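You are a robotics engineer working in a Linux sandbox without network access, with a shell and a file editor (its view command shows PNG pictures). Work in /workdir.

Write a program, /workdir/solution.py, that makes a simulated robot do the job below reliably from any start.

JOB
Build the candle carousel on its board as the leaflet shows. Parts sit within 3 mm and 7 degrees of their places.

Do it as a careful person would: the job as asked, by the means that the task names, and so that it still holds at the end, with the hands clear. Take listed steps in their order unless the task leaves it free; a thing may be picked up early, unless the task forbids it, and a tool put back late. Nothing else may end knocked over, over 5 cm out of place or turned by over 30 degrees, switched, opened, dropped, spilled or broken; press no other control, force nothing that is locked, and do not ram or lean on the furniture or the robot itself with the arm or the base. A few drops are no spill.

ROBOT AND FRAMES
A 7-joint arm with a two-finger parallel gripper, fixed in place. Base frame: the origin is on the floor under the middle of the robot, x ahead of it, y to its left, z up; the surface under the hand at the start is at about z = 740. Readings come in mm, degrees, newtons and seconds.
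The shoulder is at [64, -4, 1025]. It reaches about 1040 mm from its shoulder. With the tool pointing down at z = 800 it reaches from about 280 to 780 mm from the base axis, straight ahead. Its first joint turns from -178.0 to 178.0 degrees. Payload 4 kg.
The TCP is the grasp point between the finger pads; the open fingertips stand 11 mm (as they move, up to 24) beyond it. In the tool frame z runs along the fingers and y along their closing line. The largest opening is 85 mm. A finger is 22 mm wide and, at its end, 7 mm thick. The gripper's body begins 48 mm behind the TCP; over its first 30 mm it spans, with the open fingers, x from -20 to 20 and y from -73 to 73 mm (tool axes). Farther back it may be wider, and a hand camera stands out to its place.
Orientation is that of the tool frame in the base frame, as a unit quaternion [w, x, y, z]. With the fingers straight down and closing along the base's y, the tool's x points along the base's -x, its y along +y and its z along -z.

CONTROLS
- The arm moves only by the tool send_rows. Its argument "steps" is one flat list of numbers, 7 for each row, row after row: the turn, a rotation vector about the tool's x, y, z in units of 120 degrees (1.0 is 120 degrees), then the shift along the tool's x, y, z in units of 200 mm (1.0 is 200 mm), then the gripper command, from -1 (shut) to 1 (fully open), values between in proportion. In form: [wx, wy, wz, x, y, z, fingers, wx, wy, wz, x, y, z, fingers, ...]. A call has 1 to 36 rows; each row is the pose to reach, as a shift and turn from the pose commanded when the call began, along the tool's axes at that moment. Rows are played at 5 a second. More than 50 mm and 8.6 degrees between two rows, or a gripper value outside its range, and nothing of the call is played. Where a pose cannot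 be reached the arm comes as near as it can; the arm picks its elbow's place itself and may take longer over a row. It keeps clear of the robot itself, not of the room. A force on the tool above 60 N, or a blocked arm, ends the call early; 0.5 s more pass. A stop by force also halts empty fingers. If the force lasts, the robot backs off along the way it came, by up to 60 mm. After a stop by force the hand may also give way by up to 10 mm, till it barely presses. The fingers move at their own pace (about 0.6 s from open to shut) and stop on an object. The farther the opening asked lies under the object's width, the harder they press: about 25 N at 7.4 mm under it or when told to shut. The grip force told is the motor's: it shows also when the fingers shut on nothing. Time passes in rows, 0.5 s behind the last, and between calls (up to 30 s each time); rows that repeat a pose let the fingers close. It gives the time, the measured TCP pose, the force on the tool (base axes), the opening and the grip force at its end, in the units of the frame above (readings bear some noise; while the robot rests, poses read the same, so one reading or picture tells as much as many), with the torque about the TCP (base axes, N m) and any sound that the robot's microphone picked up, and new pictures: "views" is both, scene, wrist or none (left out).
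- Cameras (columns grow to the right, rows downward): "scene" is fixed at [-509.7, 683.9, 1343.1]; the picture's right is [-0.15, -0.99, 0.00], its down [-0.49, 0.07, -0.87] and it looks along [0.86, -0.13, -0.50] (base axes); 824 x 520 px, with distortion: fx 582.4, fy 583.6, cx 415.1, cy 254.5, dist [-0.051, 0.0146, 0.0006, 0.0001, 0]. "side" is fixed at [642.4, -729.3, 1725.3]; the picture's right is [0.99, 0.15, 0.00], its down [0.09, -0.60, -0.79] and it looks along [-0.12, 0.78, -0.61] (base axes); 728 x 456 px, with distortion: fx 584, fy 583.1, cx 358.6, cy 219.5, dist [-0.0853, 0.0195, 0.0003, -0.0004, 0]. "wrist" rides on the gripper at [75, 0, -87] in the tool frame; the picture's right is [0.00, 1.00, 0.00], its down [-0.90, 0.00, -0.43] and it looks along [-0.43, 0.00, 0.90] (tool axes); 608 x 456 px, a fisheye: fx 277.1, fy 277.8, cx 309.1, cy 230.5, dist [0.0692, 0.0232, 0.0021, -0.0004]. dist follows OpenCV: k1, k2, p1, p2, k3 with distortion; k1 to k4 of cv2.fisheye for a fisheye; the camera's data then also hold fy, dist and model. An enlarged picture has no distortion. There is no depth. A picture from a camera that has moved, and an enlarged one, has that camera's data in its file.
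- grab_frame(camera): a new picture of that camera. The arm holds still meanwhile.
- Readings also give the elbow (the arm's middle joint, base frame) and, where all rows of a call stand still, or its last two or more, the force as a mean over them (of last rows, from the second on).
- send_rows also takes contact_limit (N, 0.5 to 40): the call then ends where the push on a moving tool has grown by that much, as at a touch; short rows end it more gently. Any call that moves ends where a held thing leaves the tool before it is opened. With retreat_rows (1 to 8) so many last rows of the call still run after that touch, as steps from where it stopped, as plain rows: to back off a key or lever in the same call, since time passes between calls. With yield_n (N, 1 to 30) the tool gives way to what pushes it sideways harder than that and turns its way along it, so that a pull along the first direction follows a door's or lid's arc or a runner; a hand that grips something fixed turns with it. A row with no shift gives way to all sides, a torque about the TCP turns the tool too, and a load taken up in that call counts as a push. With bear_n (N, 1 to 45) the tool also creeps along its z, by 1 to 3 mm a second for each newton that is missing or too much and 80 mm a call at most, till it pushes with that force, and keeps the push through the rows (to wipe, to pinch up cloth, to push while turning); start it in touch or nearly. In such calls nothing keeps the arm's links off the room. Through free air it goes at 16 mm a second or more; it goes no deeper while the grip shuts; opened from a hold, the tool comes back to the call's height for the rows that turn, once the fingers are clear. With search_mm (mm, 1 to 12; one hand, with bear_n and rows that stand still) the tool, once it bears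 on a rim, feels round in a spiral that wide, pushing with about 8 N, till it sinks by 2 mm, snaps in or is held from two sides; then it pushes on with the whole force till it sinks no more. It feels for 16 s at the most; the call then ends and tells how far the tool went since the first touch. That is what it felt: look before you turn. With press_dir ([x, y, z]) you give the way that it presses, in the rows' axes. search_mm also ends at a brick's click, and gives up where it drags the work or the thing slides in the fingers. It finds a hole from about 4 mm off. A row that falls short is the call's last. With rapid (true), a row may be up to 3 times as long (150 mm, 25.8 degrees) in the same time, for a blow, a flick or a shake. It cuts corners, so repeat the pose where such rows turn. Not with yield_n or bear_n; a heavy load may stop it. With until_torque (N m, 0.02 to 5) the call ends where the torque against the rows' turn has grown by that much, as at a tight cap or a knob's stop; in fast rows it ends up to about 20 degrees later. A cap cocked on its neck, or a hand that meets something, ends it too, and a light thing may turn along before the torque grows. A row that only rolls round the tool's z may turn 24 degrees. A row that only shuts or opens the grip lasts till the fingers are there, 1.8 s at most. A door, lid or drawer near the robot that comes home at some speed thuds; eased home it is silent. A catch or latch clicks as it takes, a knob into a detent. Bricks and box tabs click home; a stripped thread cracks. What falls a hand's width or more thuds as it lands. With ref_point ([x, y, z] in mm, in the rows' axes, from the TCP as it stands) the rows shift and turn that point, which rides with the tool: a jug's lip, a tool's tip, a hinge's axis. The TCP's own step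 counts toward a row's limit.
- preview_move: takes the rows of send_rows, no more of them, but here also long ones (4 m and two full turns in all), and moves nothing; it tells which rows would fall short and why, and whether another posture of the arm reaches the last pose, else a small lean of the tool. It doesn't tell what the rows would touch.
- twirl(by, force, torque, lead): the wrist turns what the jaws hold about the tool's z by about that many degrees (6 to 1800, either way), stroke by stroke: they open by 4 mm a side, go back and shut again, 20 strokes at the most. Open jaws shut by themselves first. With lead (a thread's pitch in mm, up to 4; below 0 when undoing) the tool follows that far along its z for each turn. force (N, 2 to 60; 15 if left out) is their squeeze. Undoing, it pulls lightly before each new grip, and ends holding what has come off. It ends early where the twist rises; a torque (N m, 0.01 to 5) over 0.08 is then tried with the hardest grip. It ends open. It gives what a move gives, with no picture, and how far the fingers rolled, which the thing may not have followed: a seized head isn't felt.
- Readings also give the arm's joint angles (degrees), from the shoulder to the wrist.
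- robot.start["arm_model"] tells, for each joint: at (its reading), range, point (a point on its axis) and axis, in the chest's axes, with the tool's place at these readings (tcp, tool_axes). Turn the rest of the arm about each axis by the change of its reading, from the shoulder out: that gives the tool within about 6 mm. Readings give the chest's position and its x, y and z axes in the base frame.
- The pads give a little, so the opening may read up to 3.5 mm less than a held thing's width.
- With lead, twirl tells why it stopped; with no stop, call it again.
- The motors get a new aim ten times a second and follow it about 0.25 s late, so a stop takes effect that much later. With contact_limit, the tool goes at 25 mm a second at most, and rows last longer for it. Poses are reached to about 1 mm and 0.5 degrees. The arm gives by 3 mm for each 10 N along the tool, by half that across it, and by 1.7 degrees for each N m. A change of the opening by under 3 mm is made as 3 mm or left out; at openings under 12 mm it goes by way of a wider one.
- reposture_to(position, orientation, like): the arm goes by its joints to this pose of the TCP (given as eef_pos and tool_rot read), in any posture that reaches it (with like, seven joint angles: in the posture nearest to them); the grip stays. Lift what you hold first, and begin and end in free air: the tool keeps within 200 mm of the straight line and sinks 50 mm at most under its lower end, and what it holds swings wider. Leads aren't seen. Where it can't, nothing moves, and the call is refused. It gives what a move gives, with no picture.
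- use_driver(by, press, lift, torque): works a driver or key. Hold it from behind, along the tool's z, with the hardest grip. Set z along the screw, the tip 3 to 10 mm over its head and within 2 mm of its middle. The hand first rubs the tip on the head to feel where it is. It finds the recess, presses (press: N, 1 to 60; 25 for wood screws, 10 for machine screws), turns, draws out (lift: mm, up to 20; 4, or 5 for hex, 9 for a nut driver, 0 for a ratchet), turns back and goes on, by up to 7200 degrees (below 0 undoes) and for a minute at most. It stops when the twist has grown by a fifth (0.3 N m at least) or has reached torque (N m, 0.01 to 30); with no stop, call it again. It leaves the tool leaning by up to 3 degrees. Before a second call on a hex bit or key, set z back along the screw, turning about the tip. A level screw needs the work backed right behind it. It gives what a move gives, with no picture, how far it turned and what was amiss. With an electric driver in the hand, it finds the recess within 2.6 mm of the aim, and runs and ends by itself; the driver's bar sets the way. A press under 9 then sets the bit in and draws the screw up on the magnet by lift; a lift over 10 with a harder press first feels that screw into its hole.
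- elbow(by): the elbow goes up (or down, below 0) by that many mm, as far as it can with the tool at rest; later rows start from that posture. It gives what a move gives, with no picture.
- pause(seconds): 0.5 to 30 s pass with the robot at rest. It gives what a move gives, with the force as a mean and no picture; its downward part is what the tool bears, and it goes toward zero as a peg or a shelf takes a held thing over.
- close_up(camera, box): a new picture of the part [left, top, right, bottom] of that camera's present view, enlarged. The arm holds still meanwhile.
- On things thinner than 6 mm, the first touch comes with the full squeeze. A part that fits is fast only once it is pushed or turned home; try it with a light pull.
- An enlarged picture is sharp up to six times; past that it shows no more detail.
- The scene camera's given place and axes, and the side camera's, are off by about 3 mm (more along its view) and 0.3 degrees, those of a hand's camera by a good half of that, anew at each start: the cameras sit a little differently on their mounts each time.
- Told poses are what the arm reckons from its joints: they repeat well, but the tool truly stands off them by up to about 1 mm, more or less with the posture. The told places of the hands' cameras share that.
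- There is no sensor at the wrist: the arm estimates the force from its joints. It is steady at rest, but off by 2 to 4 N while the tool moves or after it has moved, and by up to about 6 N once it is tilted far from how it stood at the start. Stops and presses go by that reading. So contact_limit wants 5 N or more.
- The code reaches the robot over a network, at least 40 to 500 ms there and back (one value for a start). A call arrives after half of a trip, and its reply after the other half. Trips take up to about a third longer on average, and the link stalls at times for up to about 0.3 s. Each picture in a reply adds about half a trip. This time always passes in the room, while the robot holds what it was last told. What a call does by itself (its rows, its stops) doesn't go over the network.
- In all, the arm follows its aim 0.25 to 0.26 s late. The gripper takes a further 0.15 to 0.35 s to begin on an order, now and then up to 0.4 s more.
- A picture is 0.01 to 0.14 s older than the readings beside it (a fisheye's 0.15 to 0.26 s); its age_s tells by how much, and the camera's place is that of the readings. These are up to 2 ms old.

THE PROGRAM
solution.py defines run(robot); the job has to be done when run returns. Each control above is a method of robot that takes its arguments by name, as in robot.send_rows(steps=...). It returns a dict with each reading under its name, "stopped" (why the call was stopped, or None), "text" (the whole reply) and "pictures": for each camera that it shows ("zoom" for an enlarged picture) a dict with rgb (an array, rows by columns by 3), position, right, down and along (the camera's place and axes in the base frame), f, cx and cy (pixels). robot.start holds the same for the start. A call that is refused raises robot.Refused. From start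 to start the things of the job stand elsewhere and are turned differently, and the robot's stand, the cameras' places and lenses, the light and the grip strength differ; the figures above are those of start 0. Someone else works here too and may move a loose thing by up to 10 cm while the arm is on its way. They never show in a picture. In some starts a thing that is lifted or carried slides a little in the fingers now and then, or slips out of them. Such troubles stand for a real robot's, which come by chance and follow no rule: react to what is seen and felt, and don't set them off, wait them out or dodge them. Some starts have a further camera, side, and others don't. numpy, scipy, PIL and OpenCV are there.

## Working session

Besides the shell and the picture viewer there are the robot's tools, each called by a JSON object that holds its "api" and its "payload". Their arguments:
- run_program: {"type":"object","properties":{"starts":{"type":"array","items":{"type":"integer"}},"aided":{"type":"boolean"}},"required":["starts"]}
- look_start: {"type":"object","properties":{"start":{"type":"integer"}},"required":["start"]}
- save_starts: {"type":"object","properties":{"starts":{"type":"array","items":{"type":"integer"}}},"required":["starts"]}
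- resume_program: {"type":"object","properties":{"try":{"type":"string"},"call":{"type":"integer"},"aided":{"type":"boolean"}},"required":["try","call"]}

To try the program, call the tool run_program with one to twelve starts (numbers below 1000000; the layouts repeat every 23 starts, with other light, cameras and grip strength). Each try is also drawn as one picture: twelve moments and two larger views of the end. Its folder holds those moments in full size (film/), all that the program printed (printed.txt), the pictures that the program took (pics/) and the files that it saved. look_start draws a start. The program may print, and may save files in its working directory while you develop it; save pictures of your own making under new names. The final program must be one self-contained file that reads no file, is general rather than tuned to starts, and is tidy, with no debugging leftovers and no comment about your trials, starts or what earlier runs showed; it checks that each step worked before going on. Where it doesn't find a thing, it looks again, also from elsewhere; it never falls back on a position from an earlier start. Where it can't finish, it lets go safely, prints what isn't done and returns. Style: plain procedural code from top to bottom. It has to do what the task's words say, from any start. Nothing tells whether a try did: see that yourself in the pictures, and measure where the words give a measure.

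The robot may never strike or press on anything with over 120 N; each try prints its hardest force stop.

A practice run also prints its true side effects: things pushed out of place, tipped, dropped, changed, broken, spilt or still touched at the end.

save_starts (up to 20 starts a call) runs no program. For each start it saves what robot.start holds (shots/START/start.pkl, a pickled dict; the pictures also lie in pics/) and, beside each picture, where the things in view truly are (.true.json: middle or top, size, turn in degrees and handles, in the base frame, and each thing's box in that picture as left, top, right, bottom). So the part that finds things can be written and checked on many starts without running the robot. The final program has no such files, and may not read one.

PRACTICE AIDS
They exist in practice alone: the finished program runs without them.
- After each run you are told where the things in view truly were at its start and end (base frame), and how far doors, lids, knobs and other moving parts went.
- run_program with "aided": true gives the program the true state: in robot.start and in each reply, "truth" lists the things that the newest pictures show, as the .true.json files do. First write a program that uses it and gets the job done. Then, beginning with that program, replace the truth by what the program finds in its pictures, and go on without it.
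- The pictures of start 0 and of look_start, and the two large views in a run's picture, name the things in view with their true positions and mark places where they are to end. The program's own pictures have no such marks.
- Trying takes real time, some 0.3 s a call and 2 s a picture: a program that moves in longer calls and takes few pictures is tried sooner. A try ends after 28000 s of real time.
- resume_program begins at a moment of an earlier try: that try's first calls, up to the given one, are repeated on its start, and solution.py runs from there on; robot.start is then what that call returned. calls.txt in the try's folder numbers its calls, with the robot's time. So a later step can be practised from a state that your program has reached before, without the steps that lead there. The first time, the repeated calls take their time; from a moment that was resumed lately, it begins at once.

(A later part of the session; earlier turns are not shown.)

View /workdir/runs/017_start20/film.png

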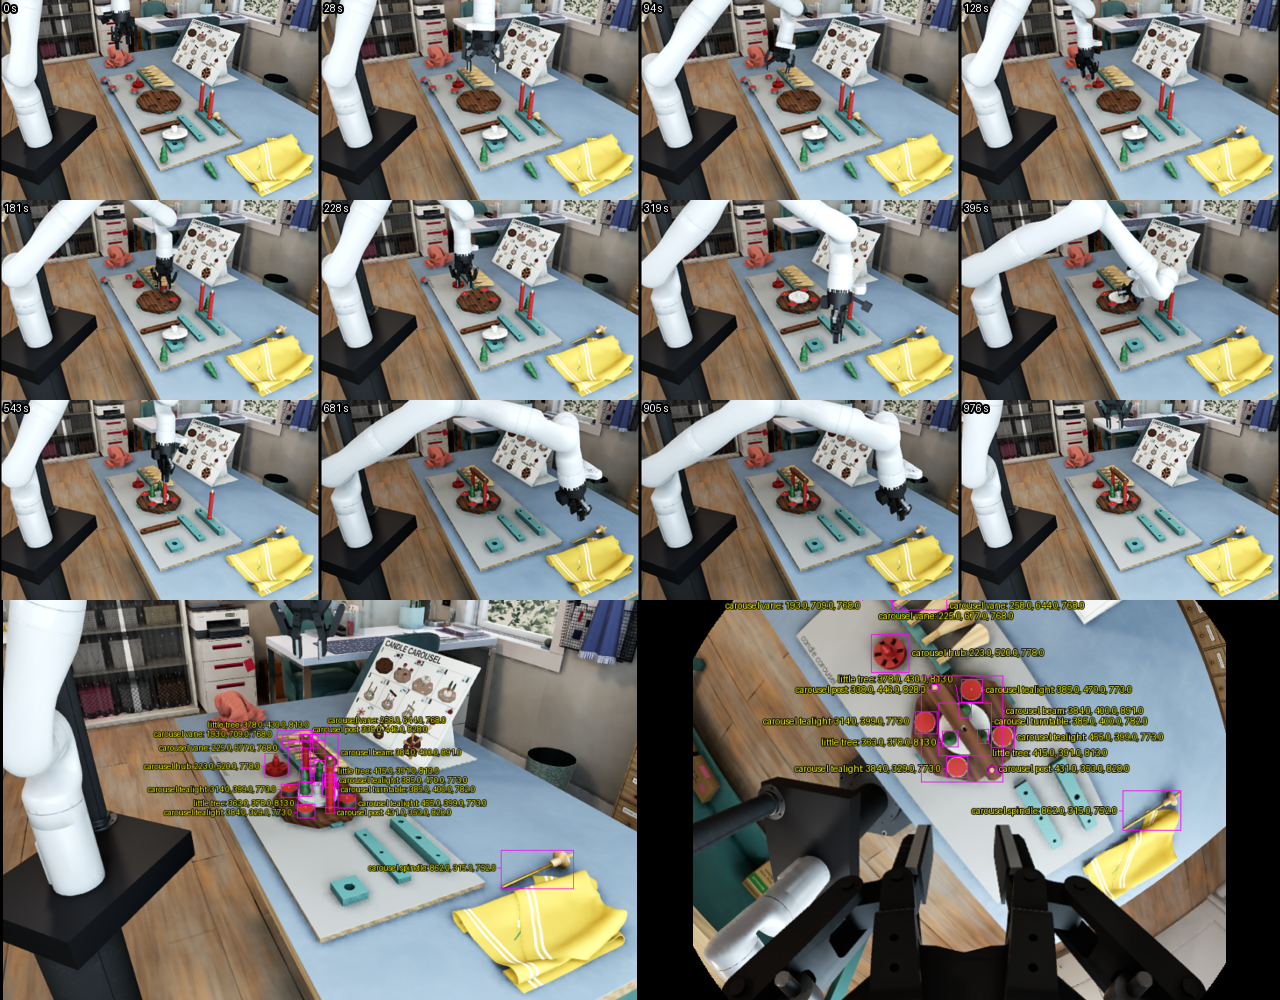

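```bash
cd /workdir; wc -l src/*.py; cat src/e_arm.py
```

```text
    87 src/a_math.py
   141 src/b_shape.py
   133 src/c_parts.py
   450 src/d_vision.py
   136 src/e_arm.py
   438 src/f_plan.py
   312 src/g_look.py
   583 src/h_act.py
  2280 total


# ---------------------------------------------------------------- the arm

def learn_arm():
    """Link lengths, from the arm's model with all joints turned back to zero."""
    start = S["robot"].start
    model = start["arm_model"]
    points = np.array(model["point"] + [model["tcp"]], float) + start["chest position"]
    for k in range(6, -1, -1):
        R = spin(unit(model["axis"][k]) * -np.radians(model["at"][k]))
        points[k + 1:] = (points[k + 1:] - points[k]) @ R.T + points[k]
    heights = points[:, 2]
    S["arm"] = dict(shoulder=np.array([*points[0, :2], heights[1]]), side=points[5, 1] - points[0, 1],
                    upper=heights[3] - heights[1], fore=heights[5] - heights[3], hand=heights[7] - heights[5])


def joints_for(T):
    """Joint angles of the elbow-up posture for one tool pose or many; stretched out where the arm is too short."""
    arm = S["arm"]
    upper, fore = arm["upper"], arm["fore"]
    x, y, z = (T[..., :3, 3] - arm["hand"] * T[..., :3, 2] - arm["shoulder"]).T
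    out = np.sqrt(np.maximum(x * x + y * y - arm["side"] ** 2, 1.0))
    q4 = np.arccos(np.clip((out * out + z * z - upper ** 2 - fore ** 2) / (2 * upper * fore), -1, 1))
    q1 = np.arctan2(y, x) - np.arctan2(arm["side"], out)
    q2 = np.arctan2(out, z) - np.arctan2(fore * np.sin(q4), upper + fore * np.cos(q4))
    c1, s1, c2, s2 = np.cos(q1), np.sin(q1), np.cos(q2 + q4), np.sin(q2 + q4)
    forearm = np.array([[c1 * c2, s1 * c2, -s2], [-s1, c1, 0 * c1], [c1 * s2, s1 * s2, c2]])
    M = np.einsum("ij...,...jk->ik...", forearm, T[..., :3, :3])
    q5, q6 = -np.arctan2(M[1, 2], M[0, 2]), np.arccos(np.clip(M[2, 2], -1, 1))
    return np.degrees([q1, q2, 0 * q1, q4, q5, q6, -np.arctan2(-M[2, 1], M[2, 0])])


def tool_for(q):
    arm = S["arm"]
    return (shift(*arm["shoulder"]) @ turn("z", q[0]) @ shift(0, arm["side"], 0) @ turn("y", q[1])
            @ shift(0, 0, arm["upper"]) @ turn("y", q[3]) @ shift(0, 0, arm["fore"]) @ turn("z", -q[4])
            @ turn("y", q[5]) @ turn("z", 180 - q[6]) @ shift(0, 0, arm["hand"]))


def ease(T):
    """How many degrees the nearest joint has left to its working limit at a tool pose."""
    q = joints_for(T)
    return np.min([98 + 0.6 * q[1] - abs(q[0]), q[3] - 14, 141 - q[3], 105 - abs(q[4]), q[5] - 14, 113 - q[5],
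                   166 - abs(q[6])], axis=0)


def take_reading(reply):
    w, x, y, z = reply["tool_rot"]
    S["reading"] = reply
    S["tool"] = pose(Rotation.from_quat([x, y, z, w]).as_matrix(), S["offset"] + reply["eef_pos"])
    log("reading", reply["time"], S["tool"][:3, 3], reply["wrist_force"], reply["opening"], reply["grasp_force"], reply["joint angles"], reply["stopped"], [l for l in reply["text"].split("\n") if l.split(":")[0] not in QUIET])  # DBG
    return reply


def rows_for(start, poses):
    rows = []
    for T in poses:
        step = inverse(start) @ T
        rows += [*np.degrees(rotvec(step[:3, :3])) / 120, *step[:3, 3] / 200, S["width"] / 42.5 - 1]
    return [float(v) for v in rows]


def play(poses, **options):
    """Sends tool poses as rows, in as many calls as needed. False when a call was cut short."""
    while poses:
        count = 1
        while count < min(36, len(poses)) and apart(S["aim"], poses[count])[1] < 160:
            count += 1
        now, poses = poses[:count], poses[count:]
        extra = {k: v for k, v in options.items() if k != "views" or not poses}
        reply = take_reading(S["robot"].send_rows(steps=rows_for(S["aim"], now), **extra))
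        distance, degrees = apart(S["tool"], now[-1])
        log("   aim error", (S["tool"][:3, 3] - now[-1][:3, 3]).round(1), round(degrees, 2), len(now), extra)  # DBG
        if reply["stopped"] or distance > 12 or degrees > 4:
            line = [between(a, b, s) for a, b in zip([S["aim"]] + now, now) for s in np.linspace(0, 1, 11)]
            S["aim"] = min(line, key=lambda T: np.dot(apart(T, S["tool"]), (1, 2)))
            if np.dot(apart(S["aim"], S["tool"]), (1, 2)) > 9:
                S["aim"] = S["tool"]
            return False
        S["aim"] = now[-1]
    return True


def paced(poses, speed, rate=8.0):
    """Rows along a path of poses, at most speed (mm) and rate (degrees) apart, eased at both ends."""
    gaps = [apart(a, b) for a, b in zip(poses, poses[1:])]
    clock = np.r_[0, np.cumsum([max(d / speed, a / rate) + 1e-9 for d, a in gaps])]
    count = int(np.ceil(clock[-1]))
    steps = np.ones(count) if count < 3 else np.r_[0.5, np.ones(count - 1), 0.5]
    rows = []
    for t in np.cumsum(steps) / steps.sum() * clock[-1]:
        k = min(np.searchsorted(clock, t), len(gaps))
        rows.append(between(poses[k - 1], poses[k], (t - clock[k - 1]) / (clock[k] - clock[k - 1])))
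    return rows


def move(T, speed=40.0, rest=0, **options):
    """A straight move, then so many rows at rest."""
    return play(paced([S["aim"], T], speed) + [T] * rest, **options)


def set_fingers(width, rest=2):
    S["width"] = float(np.clip(width, 0, 85))
    play([S["aim"]] * rest)


def aim_for(T):
    """The aim that brings the tool to a near pose, allowing for how it stands off its aim now."""
    return T @ inverse(S["tool"]) @ S["aim"]


def sweep(A, B):
    """Tool poses from A to B with all joints turning evenly."""
    a, b = joints_for(A), joints_for(B)
    if apart(A, S["aim"])[1] < 20:
        a[6] = S["reading"]["joint angles"][6] + wrap(a[6] - S["reading"]["joint angles"][6])
    count = int(max(np.abs(b - a).max() / 10, apart(A, B)[0] / 30)) + 2
    return [A] + [tool_for(a + (b - a) * k / count) for k in range(1, count)] + [B]


def raise_elbow(**options):
    """The arm lets its elbow wander: this brings it back up. False where the shoulder has turned over."""
    if np.abs(joints_for(S["tool"]) - S["reading"]["joint angles"])[[0, 2]].max() > 20:
        take_reading(S["robot"].elbow(by=200))
        play([S["aim"]] * 2, **options)
    return abs(S["reading"]["joint angles"][2]) < 60


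def turn_shoulder_back(high):
    """Goes to a pose high over everything and changes to the elbow-up posture there."""
    log("TURN SHOULDER", S["tool"][:3, 3], high[:3, 3])  # DBG
    move(high, 25, rest=1)
    take_reading(S["robot"].reposture_to(position=S["reading"]["eef_pos"], orientation=S["reading"]["tool_rot"],
                                         like=[float(q) for q in joints_for(S["tool"])]))
    S["aim"] = S["tool"]
```

```bash
cd /workdir; cat src/f_plan.py
```

```text
# ---------------------------------------------------------------- room for the hand

BACK = 45.0  # how far behind a grip the hand stands before and after it
PICK_TILT, PLACE_TILT = 62.0, 70.0


class Trouble(Exception):
    """A step did not work."""


def others(*these):
    return [t for t in S["things"] if all(t is not this for this in these)]


def loose(kind=None):
    return [t for t in others(S["held"]) if "holds" in t["kind"] and t["seat"] is None
            and (kind is None or t["kind"] is kind)]


def cloud_of(thing):
    return apply(thing["T"], thing["kind"]["cloud"])


def on_board(points):
    return apply(inverse(S["board"]), points)


def ground(points):
    """Height of the base, the board or the table under points."""
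    x, y, _ = np.abs(np.moveaxis(on_board(points), -1, 0))
    level = np.where((x < BOARD[0] + 1) & (y < BOARD[1] + 1), BOARD_TOP, TABLE_TOP)
    return S["board"][2, 3] + np.where(np.hypot(x, y) < 96, 0.0, level)


def obstacles(things, *places):
    """A tree of points on the things and the fixed surroundings, closely spaced near the given places."""
    cloud = np.vstack([S["room"]] + [cloud_of(t) for t in things])
    cloud = cloud[cloud[:, 2] > ground(cloud) + 0.5]
    near = np.zeros(len(cloud), bool)
    for place in places:
        near |= np.linalg.norm(cloud - place, axis=1) < 90
    rim = apply(S["board"], S["rim"])
    return cKDTree(np.vstack([cloud[near], cloud[~near][thinned(cloud[~near], 7.0)], rim]))


def ghosts():
    """Where a part that was lost from the fingers would stand if it had fallen into a seat."""
    return [dict(kind=seat["kind"], T=goal_of(seat)) for seat in S["seats"]
            if not seat["thing"] and seat["kind"].get("lifted") and lacking(seat["kind"])]


def with_unseen(near):
    """The obstacles, with all the room that the vanes take as the hub turns and that a lost part may take."""
    hubs = [t["T"] for t in S["things"] if t["seat"] and t["kind"]["name"] == "hub"]
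    disc = np.vstack([circle(r, z, count=r // 2) for r in range(12, 127, 14) for z in (16, 31)])
    more = [apply(T, disc) for T in hubs] + [cloud_of(t)[::3] for t in ghosts()]
    return cKDTree(np.vstack([near.data] + more)) if more else near


def swept_boxes(width, spare=0.0, back=0.0):
    """The hand's boxes as it comes in from so far back and shuts by spare, with a margin round its body."""
    boxes, shut = hand_boxes(width + spare), hand_boxes(width)
    boxes[:, [2, 5]] = shut[:, [2, 5]]
    boxes[:, 4] -= back
    boxes[2:5] += [-1, 1, 0, 1, 0, 1]
    boxes[5:] += [-3, 3, 0, 3, -3, 3]
    boxes[5:, 2] = -50
    return boxes


def hand_gap(T, boxes, cloud):
    """How far the points lie from the hand at T, up to 25 mm."""
    P = (cloud - T[:3, 3]) @ T[:3, :3]
    P[:, 1] = np.abs(P[:, 1])
    x, y, z = P[(P[:, 2] < 50) & (P[:, 1] < 105) & (np.abs(P[:, 0] - 22) < 105)].T
    middle, half = (boxes[:, ::2] + boxes[:, 1::2]).T[..., None] / 2, (boxes[:, 1::2] - boxes[:, ::2]).T[..., None] / 2
    gaps = [np.abs(v - middle[k]) - half[k] for k, v in enumerate((x, y, z))]
    return np.maximum(np.maximum(gaps[0], gaps[1]), gaps[2]).min(initial=25.0)


def ground_gap(tools, boxes):
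    """How far the hand stands over the ground, for one tool pose or many."""
    corners = np.vstack([boxes[:, [i, 3, 5]] * [1, side, 1] for i in (0, 1) for side in (1, -1)])
    points = corners @ np.swapaxes(tools[..., :3, :3], -1, -2) + tools[..., None, :3, 3]
    return (points[..., 2] - ground(points)).min(-1)


def forearm_gap(T, cloud):
    """How far the points lie from the forearm at a tool pose, up to 25 mm."""
    arm, (q1, q2) = S["arm"], joints_for(T)[:2]
    wrist = T[:3, 3] - arm["hand"] * T[:3, 2]
    way = arm["shoulder"] + arm["upper"] * (turn("z", q1) @ turn("y", q2))[:3, 2] - wrist
    P = cloud[cloud[:, 2] > wrist[2] - 80] - wrist
    return np.linalg.norm(P - np.outer(np.clip(P @ way / (way @ way), 0, 1), way), axis=1).min(initial=80.0) - 55


def load_of(width, kind=None, grip=None, spare=0.0):
    """The hand's boxes at an opening, and points on the part that it holds (tool frame)."""
    points = apply(grip, kind["cloud"][::len(kind["cloud"]) // 150 + 1]) if kind else np.zeros((0, 3))
    return swept_boxes(width, spare), points


def room_at(T, load, near):
    """How much room the hand, its load and the forearm have at a tool pose; near is a tree of obstacles."""
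    boxes, points = load[0], apply(T, load[1])
    return min(hand_gap(T, boxes, near.data), ground_gap(T, boxes), forearm_gap(T, near.data),
               near.query(points, distance_upper_bound=27)[0].min(initial=27) - 2,
               (points[:, 2] - ground(points)).min(initial=25))


def straight_moves(T, shifts, load, near):
    """The ends of those of the shifts from T that keep within the joints' ranges and have room all the way."""
    least, slack = min(room_at(T, load, near) - 1.5, 5.0), min(ease(T), 0) - 3
    for by in shifts:
        count = int(np.linalg.norm(by) / 12) + 1
        poses = np.array([moved(T, by * (k + 1) / count) for k in range(count)])
        if ease(poses).min() > slack and all(room_at(A, load, near) > least for A in poses):
            yield poses[-1]


def way_up(T, level, load, near):
    """A pose at about that height which a straight move from T reaches with room to spare."""
    outward = unit((T[:3, 3] - S["arm"]["shoulder"]) * [1, 1, 0])
    away = unit((T[:3, 3] - S["board"][:3, 3]) * [1, 1, 0])
    asides = [out * outward for out in (0, -25, 25, -60, 60, -110)] + [60 * away, 130 * away]
    shifts = [way * max(level - T[2, 3], 0) / max(way[2], 0.3) + aside
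              for way in (UP, UP - T[:3, 2], -T[:3, 2]) for aside in asides]
    return next(straight_moves(T, shifts, load, near), None)


def step_aside(T, load, near, wide):
    """A pose a short straight move from T, farther from the carousel and with more room."""
    shifts = [reach * unit(way) for way in itertools.product((-1, 0, 1), repeat=3) if any(way) for reach in (45, 100)]
    return max([T, *straight_moves(T, shifts, load, near)],
               key=lambda A: min(room_at(A, load, wide), 20) + min(np.hypot(*on_board(A[:3, 3])[:2]), 260) / 10)


def has_way_out(T, load, near):
    """Whether the hand gets from T to above all that stands about it."""
    about = near.data[np.linalg.norm(near.data[:, :2] - T[:2, 3], axis=1) < 130]
    return way_up(T, about[:, 2].max(initial=0) + 25, load, near) is not None


def crowding(gap, wanted):
    return np.where(gap < 0.8, np.inf, 2.0 * np.clip(1 - gap / wanted, 0, 1) ** 2)


# ---------------------------------------------------------------- choosing grips

def likenesses(kind):
    """The turns that bring a part onto itself."""
    return np.array(kind["twins"] if kind["count"] else [turn("z", a) for a in range(0, 360, 15)])


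def grips_of(kind):
    """The ways to hold a part: the tool's pose in the part's frame, the width held and a cost."""
    if "grips" in kind:
        return kind["grips"]
    grips, sparse = [], kind["cloud"][::len(kind["cloud"]) // 60 + 1]
    for hold, a, side in itertools.product(kind["holds"], range(0, 360, 15), (1, -1)):
        width, y, z = hold["width"], side * hold["axis"], spin(hold["axis"] * np.radians(a)) @ X_AXIS
        R = np.c_[np.cross(y, z), y, z]
        if kind["round"] and side < 0 and hold["axis"] is Y_AXIS:
            continue
        flat = hold["points"] @ R
        pads = swept_boxes(width)[:2] + [-1, 1, 0.7, 0, 0, 1]
        rest = np.vstack([swept_boxes(width)[2:], swept_boxes(width + 5, 5, BACK)])
        for depth, aside in itertools.product((5, 6.5, 8, 9.5, 12, 15, 20), (0, -5, 5)):
            tip, x = flat[:, 2].min() + depth, flat[:, 0].mean() + aside
            under = flat[(np.abs(flat[:, 0] - x) < 9.5) & (flat[:, 2] < tip - 1.4)]
            spread = np.linalg.norm(np.ptp(under, axis=0)) if len(under) else 0
            G = pose(R, R @ [x, flat[:, 1].mean(), tip - tip_reach(width)])
            if spread < 3.5 or hand_gap(G, pads, kind["cloud"]) < 0 or hand_gap(G, rest, kind["cloud"]) < 0.3:
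                continue
            eye = apply(G, S["eye"][:3, 3])
            end_on = angle(eye, UP) < 14 if kind["count"] == 0 else np.linalg.norm(sparse - eye, axis=1).min() < 70
            hidden = behind_hand(dict(told=G @ S["eye"], tool=G, opening=width), sparse).mean()
            cost = (hold["cost"] + 5 / (1 + spread) + 0.05 * abs(under[:, 0].mean() - x) + 1.5 * end_on
                    + 5 * max(0, hidden - 0.5) + 7 * (hidden > 0.68) + 0.15 * max(0, 5 - (tip - under[:, 2].mean())))
            turns = range(0, 360 // kind["count"], 15) if kind["count"] > 2 else [0]
            grips += [dict(G=turn("z", t) @ G, width=width, cost=cost) for t in turns]
    kind["grips"] = grips
    return grips


def tilt_cost(down, most):
    """down: the downward part of the tool's z."""
    tilt = np.degrees(np.arccos(np.clip(down, -1, 1)))
    return np.where(tilt > most, np.inf, (tilt / 45) ** 2)


def best_stand(kind, grip, poses, extra, near, rise, most, bound=30.0, rough=False):
    """Of the poses of a part, the one at which the hand can best take it or leave it with this grip.
    Gives the cost, the pose's index and the spare opening; None where none is under the bound."""
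    tools, width = poses @ grip["G"], grip["width"]
    costs = extra + tilt_cost(-tools[:, 2, 2], most)
    for T in S["shunned"]:
        costs = costs + 2.0 * (np.abs(tools - T).reshape(-1, 16) @ np.tile([1, 1, 1, 0.04], 4) < 1.5)
    open_ones = np.flatnonzero(costs < bound)
    open_ones = open_ones[ground_gap(tools[open_ones], swept_boxes(width, 5.0)) > 0.8]
    if not len(open_ones):
        return None
    tools, costs = tools[open_ones], costs[open_ones]
    slack = np.min([ease(T) for T in (tools, tools @ shift(0, 0, -BACK), moved(tools, rise * UP))], axis=0)
    costs += np.where(slack < 0, np.inf, 1.5 * np.clip(1 - slack / 20, 0, 1) ** 2) + np.abs(joints_for(tools)[6]) / 500
    best, load = None, load_of(width, kind, inverse(grip["G"]))
    for spare, surcharge in ((10.0, 0.0), (5.0, 0.6)):
        boxes = swept_boxes(width, spare, BACK)
        least = costs + surcharge + crowding(ground_gap(tools, boxes), 4.0)
        for k in np.argsort(least):
            if least[k] > bound - 0.05:
                break
            T = tools[k]
            gap = hand_gap(T, boxes, near.data)
            for dz in (10, 22, 35):
                if least[k] + crowding(gap, 7.0) < bound:
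                    gap = min(gap, hand_gap(moved(T, dz * UP), load[0], near.data))
            cost = least[k] + crowding(gap, 7.0)
            if cost < bound and (rough or forearm_gap(T, near.data) > 0 and has_way_out(moved(T, rise * UP), load, near)
                                 and has_way_out(T @ shift(0, 0, -BACK), load_of(width + spare), near)):
                bound, best = cost, (cost, open_ones[k], spare)
    return best


def taken_as(thing):
    """Poses (pose, cost) as which a part can be taken: a round one with its y level, and a vane
    also a little rolled, since the fingers roll its block square as they shut."""
    T = thing["T"]
    if thing["kind"]["name"] == "vane":
        return [(T @ shift(0, 0, 6) @ turn("x", a) @ shift(0, 0, -6), abs(a) / 8) for a in (0, -12, 12, -24, 24)]
    return [(T if thing["kind"]["count"] else T @ turn("z", heading(T[2])), 0.0)]


def spread_out(kind, targets):
    """Poses and costs of the targets (pose, cost) in all turns that look alike."""
    twins = likenesses(kind)
    return np.concatenate([T @ twins for T, _ in targets]), np.repeat([cost for _, cost in targets], len(twins))


def plan_move(thing, targets, things, rise=30.0, rough=False):
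    """The best way to take a part and leave it at one of the targets (pose, cost); None where there is none.
    A rough plan is only nearly the best, and the ways to and fro aren't checked."""
    if not targets:
        return None
    kind, grips = thing["kind"], grips_of(thing["kind"])
    (starts, surcharge), (ends, extra) = spread_out(kind, taken_as(thing)), spread_out(kind, targets)
    pointing, own = np.array([g["G"][:3, 2] for g in grips]), np.array([g["cost"] for g in grips])
    taking = (tilt_cost(-pointing @ starts[:, 2, :3].T, PICK_TILT) + surcharge).min(1)
    leaving = (tilt_cost(-pointing @ ends[:, 2, :3].T, PLACE_TILT) + extra).min(1)
    plan, bound, near = None, 30.0, None
    for i in np.argsort(own + taking + leaving):
        if own[i] + taking[i] + leaving[i] > (0.7 * bound if rough else bound - 0.2):
            break
        if near is None:
            near = obstacles(things, middle_of(thing), thing["T"][:3, 3], *[T[:3, 3] for T, _ in targets])
        take = best_stand(kind, grips[i], starts, surcharge, near, 30.0, PICK_TILT, bound - own[i] - leaving[i], rough)
        leave = take and best_stand(kind, grips[i], ends, extra, near, rise, PLACE_TILT, bound - own[i] - take[0], rough)
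        if leave:
            bound = own[i] + take[0] + leave[0]
            plan = dict(grips[i], cost=bound, tool=starts[take[1]] @ grips[i]["G"], spare=take[2],
                        target=leave[1] * len(targets) // len(ends))
            plan.update(place=ends[leave[1]] @ grips[i]["G"], parts=(own[i], take[0], leave[0]))  # DBG
    return plan


def can_take(thing, things):
    return plan_move(thing, taken_as(thing), things) is not None


def free_places(thing, rests=None):
    """Steady poses (pose, cost) for a part on clear stretches of the board, in easy reach.
    A vane may stand on the end of its block: that is how one with its peg up is turned over."""
    kind, B = thing["kind"], S["board"]
    taken = cKDTree(on_board(np.vstack([cloud_of(t)[::3] for t in others(thing)] + S["blocked"][-2:]))[:, :2])
    spots = np.stack(np.meshgrid(np.arange(-350, 351, 14.0), np.arange(-140, 141, 14.0), [BOARD_TOP]), -1).reshape(-1, 3)
    bother = (np.abs(np.linalg.norm((apply(B, spots) - S["arm"]["shoulder"])[:, :2], axis=1) - 500) / 8
              + np.linalg.norm(spots - on_board(middle_of(thing)), axis=1) / 40
              + np.clip(210 - np.linalg.norm(spots, axis=1), 0, None) / 3)
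    places = []
    for rest in rests or kind["rests"][kind["name"] == "tree":]:
        usual = min(angle(rest[2, :3], up) for up in kind["ups"]) < 15
        on_end = abs(rest[2, 2 * kind["round"]]) > 0.99 and kind["name"] in ("post", "beam")
        if not rests and (on_end or (kind["name"] == "vane" and not usual and rest[2, 0] < 0.99)):
            continue
        for yaw in [0] if kind["round"] and abs(rest[2, 2]) > 0.99 else range(0, 360, 45):
            T = turn("z", yaw) @ rest @ shift(*-kind["shape"]["middle"])
            T = moved(T, -apply(T, kind["shape"]["corners"])[:, 2].min() * UP)
            points = apply(T, kind["cloud"])
            points = spots[:, None, :2] + points[thinned(points[:, :2], 12.0), :2]
            room = taken.query(points)[0].min(1) * (np.abs(points) < np.subtract(BOARD, 8)).all((1, 2))
            k = np.argmax(np.where(room > 10, np.minimum(room, 50) - bother, -np.inf))
            if room[k] > 10:
                far = np.linalg.norm(spots[k] - on_board(middle_of(thing)))
                places.append((B @ moved(T, spots[k]), 2.0 * (not usual) + max(0, 40 - room[k]) / 30 + far / 600))
    return places


def ways_on(thing):
    """Places to lay a part down: first those from which one move takes it to its seat, then two, then three;
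    last any clear place for it as it lies, but the beam aslant, so that it tips from its edge onto its face."""
    places, targets, rise = free_places(thing), goals_for(thing["kind"]), thing["kind"]["sink"] + 15.0
    for _ in range(3):
        plans = [plan_move(dict(thing, T=T), targets, others(thing), rise, True) for T, _ in places]
        targets, rise = [(T, cost + plan["cost"]) for (T, cost), plan in zip(places, plans) if plan], 30.0
        places = [place for place, plan in zip(places, plans) if not plan]
        yield targets
    yield free_places(thing, [pose(thing["T"][:3, :3]) @ turn("x", 40 * (thing["kind"]["name"] == "beam"))])


def in_the_way(kind, T, but):
    """Loose parts that lie on top of a part at this pose, or in it."""
    points = apply(T, kind["cloud"])
    column = cKDTree(points[:, :2])
    found = []
    for other in loose():
        cloud = cloud_of(other)
        distance, k = column.query(cloud[:, :2], distance_upper_bound=2.0)
        over = cloud[np.isfinite(distance), 2] - points[k[np.isfinite(distance)], 2]
        if other is not but and len(over) > 8 and np.median(over) > 0:
            found.append(other)
    return found


def plan_drag(thing):
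    """How to draw a part toward open ground with the shut fingertips on its top: the tool's pose and the shift.
    They bear where the part is firm, or as near to there along it as they can get."""
    kind, points, load = thing["kind"], cloud_of(thing), load_of(0.0)
    near = obstacles(others(thing), middle_of(thing))
    beside, least = cKDTree(near.data[:, :2]), min(near.query(points)[0].min(), 2.5) - 1

    def promise(way):
        clear = all(near.query(points + share * way)[0].min() > least for share in (0.3, 0.6, 1))
        outward = np.hypot(*on_board(middle_of(thing) + way)[:2])
        return (on_board(points + way)[:, 1].min() > -195, outward > min(np.hypot(*on_board(middle_of(thing))[:2]) + 12, 190),
                clear, np.minimum(beside.query((points + way)[:, :2])[0], 40).mean())
    ways = sorted((28 * turn("z", a)[:3, 0] for a in range(0, 360, 15)), key=promise, reverse=True)
    for along in (0, 30, -30, 65, -60):
        spot = apply(thing["T"], kind.get("firm", kind["weight"]) + along * (UP if kind["round"] else X_AXIS))
        under = points[np.linalg.norm((points - spot)[:, :2], axis=1) < 7]
        if not len(under):
            continue
        top = under[under[:, 2].argmax()]
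        for tilt, bearing, roll in itertools.product((0, 20, 35, 50), range(0, 360, 30), (0, 90, 180, 270)):
            edge = (7 if roll % 180 else 11) * (tilt > 0)
            T = shift(*top) @ turn("z", bearing) @ turn("y", 180 - tilt) @ shift(-edge, 0, -tip_reach(0)) @ turn("z", roll)
            for way in ways[:4] if (tilt or not bearing % 60) and ease(T) > 3 and room_at(T, load, near) > 2.5 else []:
                path = [moved(T, share * way + dz * UP) for share in (0, 0.5, 1) for dz in (0, 20)]
                if (ease(np.array(path)).min() > 3 and all(room_at(A, load, near) > 2.5 for A in path)
                        and has_way_out(path[1], load, near)):
                    return T, way
    return None


# ---------------------------------------------------------------- going from place to place

def present_load():
    if S["held"]:
        return load_of(S["hold"], S["held"]["kind"], S["grip"])
    return load_of(min(S["width"], S["reading"]["opening"]), spare=abs(S["width"] - S["reading"]["opening"]))


def way_to(end):
    """Rows that go up, across and down to a tool pose, no higher than is needed to pass everything.
    Where there is no such way, it begins or ends with a step aside."""
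    start = S["aim"]
    near, load = obstacles(others(S["held"]), start[:3, 3], end[:3, 3]), present_load()
    wide = with_unseen(near)
    for first, last in itertools.product((False, True), repeat=2):
        A, B = (step_aside(T, load, near, wide) if aside else T for T, aside in ((start, first), (end, last)))
        for level in np.arange(min(A[2, 3], B[2, 3]), S["board"][2, 3] + 480, 25):
            a, b = way_up(A, level, load, wide), way_up(B, level, load, wide)
            a, b = (way_up(T, level, load, near) if top is None else top for T, top in ((A, a), (B, b)))
            if a is not None and b is not None and all(room_at(T, load, wide) > 16 for T in sweep(a, b)):
                log("travel", A[:3, 3], B[:3, 3], level, joints_for(B), "DETOUR" * (first or last))  # DBG
                rows = paced([A, a], 25.0) + paced(sweep(a, b), 32.0 if S["held"] else 45.0) + [b] + paced([b, B], 25.0)
                return paced([start, A], 15.0) * first + rows + paced([B, end], 15.0) * last + [end] * 2
    raise Trouble("no clear way for the hand")


def high_over_all():
    """The highest pose, up to well over the finished carousel, that the hand reaches by a straight move."""
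    near, load = obstacles(others(S["held"]), S["aim"][:3, 3]), present_load()
    tops = (way_up(S["aim"], level, load, near) for level in np.arange(S["board"][2, 3] + 440, S["aim"][2, 3], -25))
    return next((top for top in tops if top is not None), S["aim"])


def travel(B, **options):
    """Takes the hand to a tool pose, and leaves the arm in the elbow-up posture."""
    for _ in range(2):
        arrived = play(way_to(B), **options)
        if S["held"]:
            check_hold()
        if np.dot(apart(S["aim"], S["tool"]), (1, 2)) > 3.0 and arrived:
            S["aim"] = between(S["aim"], S["tool"], 0.7)
        if raise_elbow(**options):
            break
        turn_shoulder_back(high_over_all())
        arrived = False
    if not arrived:
        S["shunned"].append(B)
        raise Trouble("the hand was stopped on its way")


def viewpoint(points, distance, unlike=(), skip=None, lean=0.0, least=0.0):
    """A tool pose from which the hand camera sees the points well, and from another side than from
    the places in unlike. skip: the part that is looked at; of a tealight the wax has to show.
    lean: the wanted angle between the line of sight and the vertical. least: the lowest height for the TCP."""
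    face = skip["T"][:3, 2] if skip and skip["kind"]["name"] == "tealight" else UP
    middle = (points.min(0) + points.max(0)) / 2
    points = points[::len(points) // 40 + 1]
    cover = [t for t in others(skip) if "holds" in t["kind"] and np.linalg.norm(middle_of(t) - middle) < 260]
    ahead = turn("x", 180) @ turn("y", 8) @ shift(*-S["eye"][:3, 3])
    rolls = np.array([turn("z", a) @ ahead for a in range(0, 360, 20)])
    now = joints_for(S["aim"])[:, None]
    tools, costs = [], []
    for tilt, bearing in [(0, 0)] + list(itertools.product((17, 34, 48), range(0, 360, 40))):
        out = turn("z", bearing)[:3, :3] @ turn("y", tilt)[:3, 2]
        eye = pose(swing(UP, out), middle + distance * out)
        hidden = behind_things(dict(told=eye), points, cover).mean()
        hidden += max(0, 0.5 - out @ face)
        alike = sum(max(0, 33 - angle(out, other - middle)) for other in unlike)
        T = eye @ rolls
        slack = ease(T)
        tools.append(T)
        costs.append(4 * hidden + alike / 8 + (abs(tilt - lean) / 35) ** 2 + np.abs(joints_for(T) - now).max(0) / 120
                     + np.where((slack < 2) | (T[:, 2, 3] < least), np.inf, np.clip(1 - slack / 20, 0, 1)))
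    tools, costs = np.concatenate(tools), np.concatenate(costs)
    for T in S["shunned"]:
        costs += 3.0 * (np.linalg.norm(tools[:, :3, 3] - T[:3, 3], axis=1) < 50)
    near, load = with_unseen(obstacles(others(S["held"]))), present_load()
    for k in np.argsort(costs)[:np.isfinite(costs).sum()]:
        if room_at(tools[k], load, near) > 20 and has_way_out(tools[k], load, near):
            return tools[k]
    if distance > 450:
        raise Trouble("no place to look from")
    return viewpoint(points, distance + 60, unlike, skip, lean, least)
```

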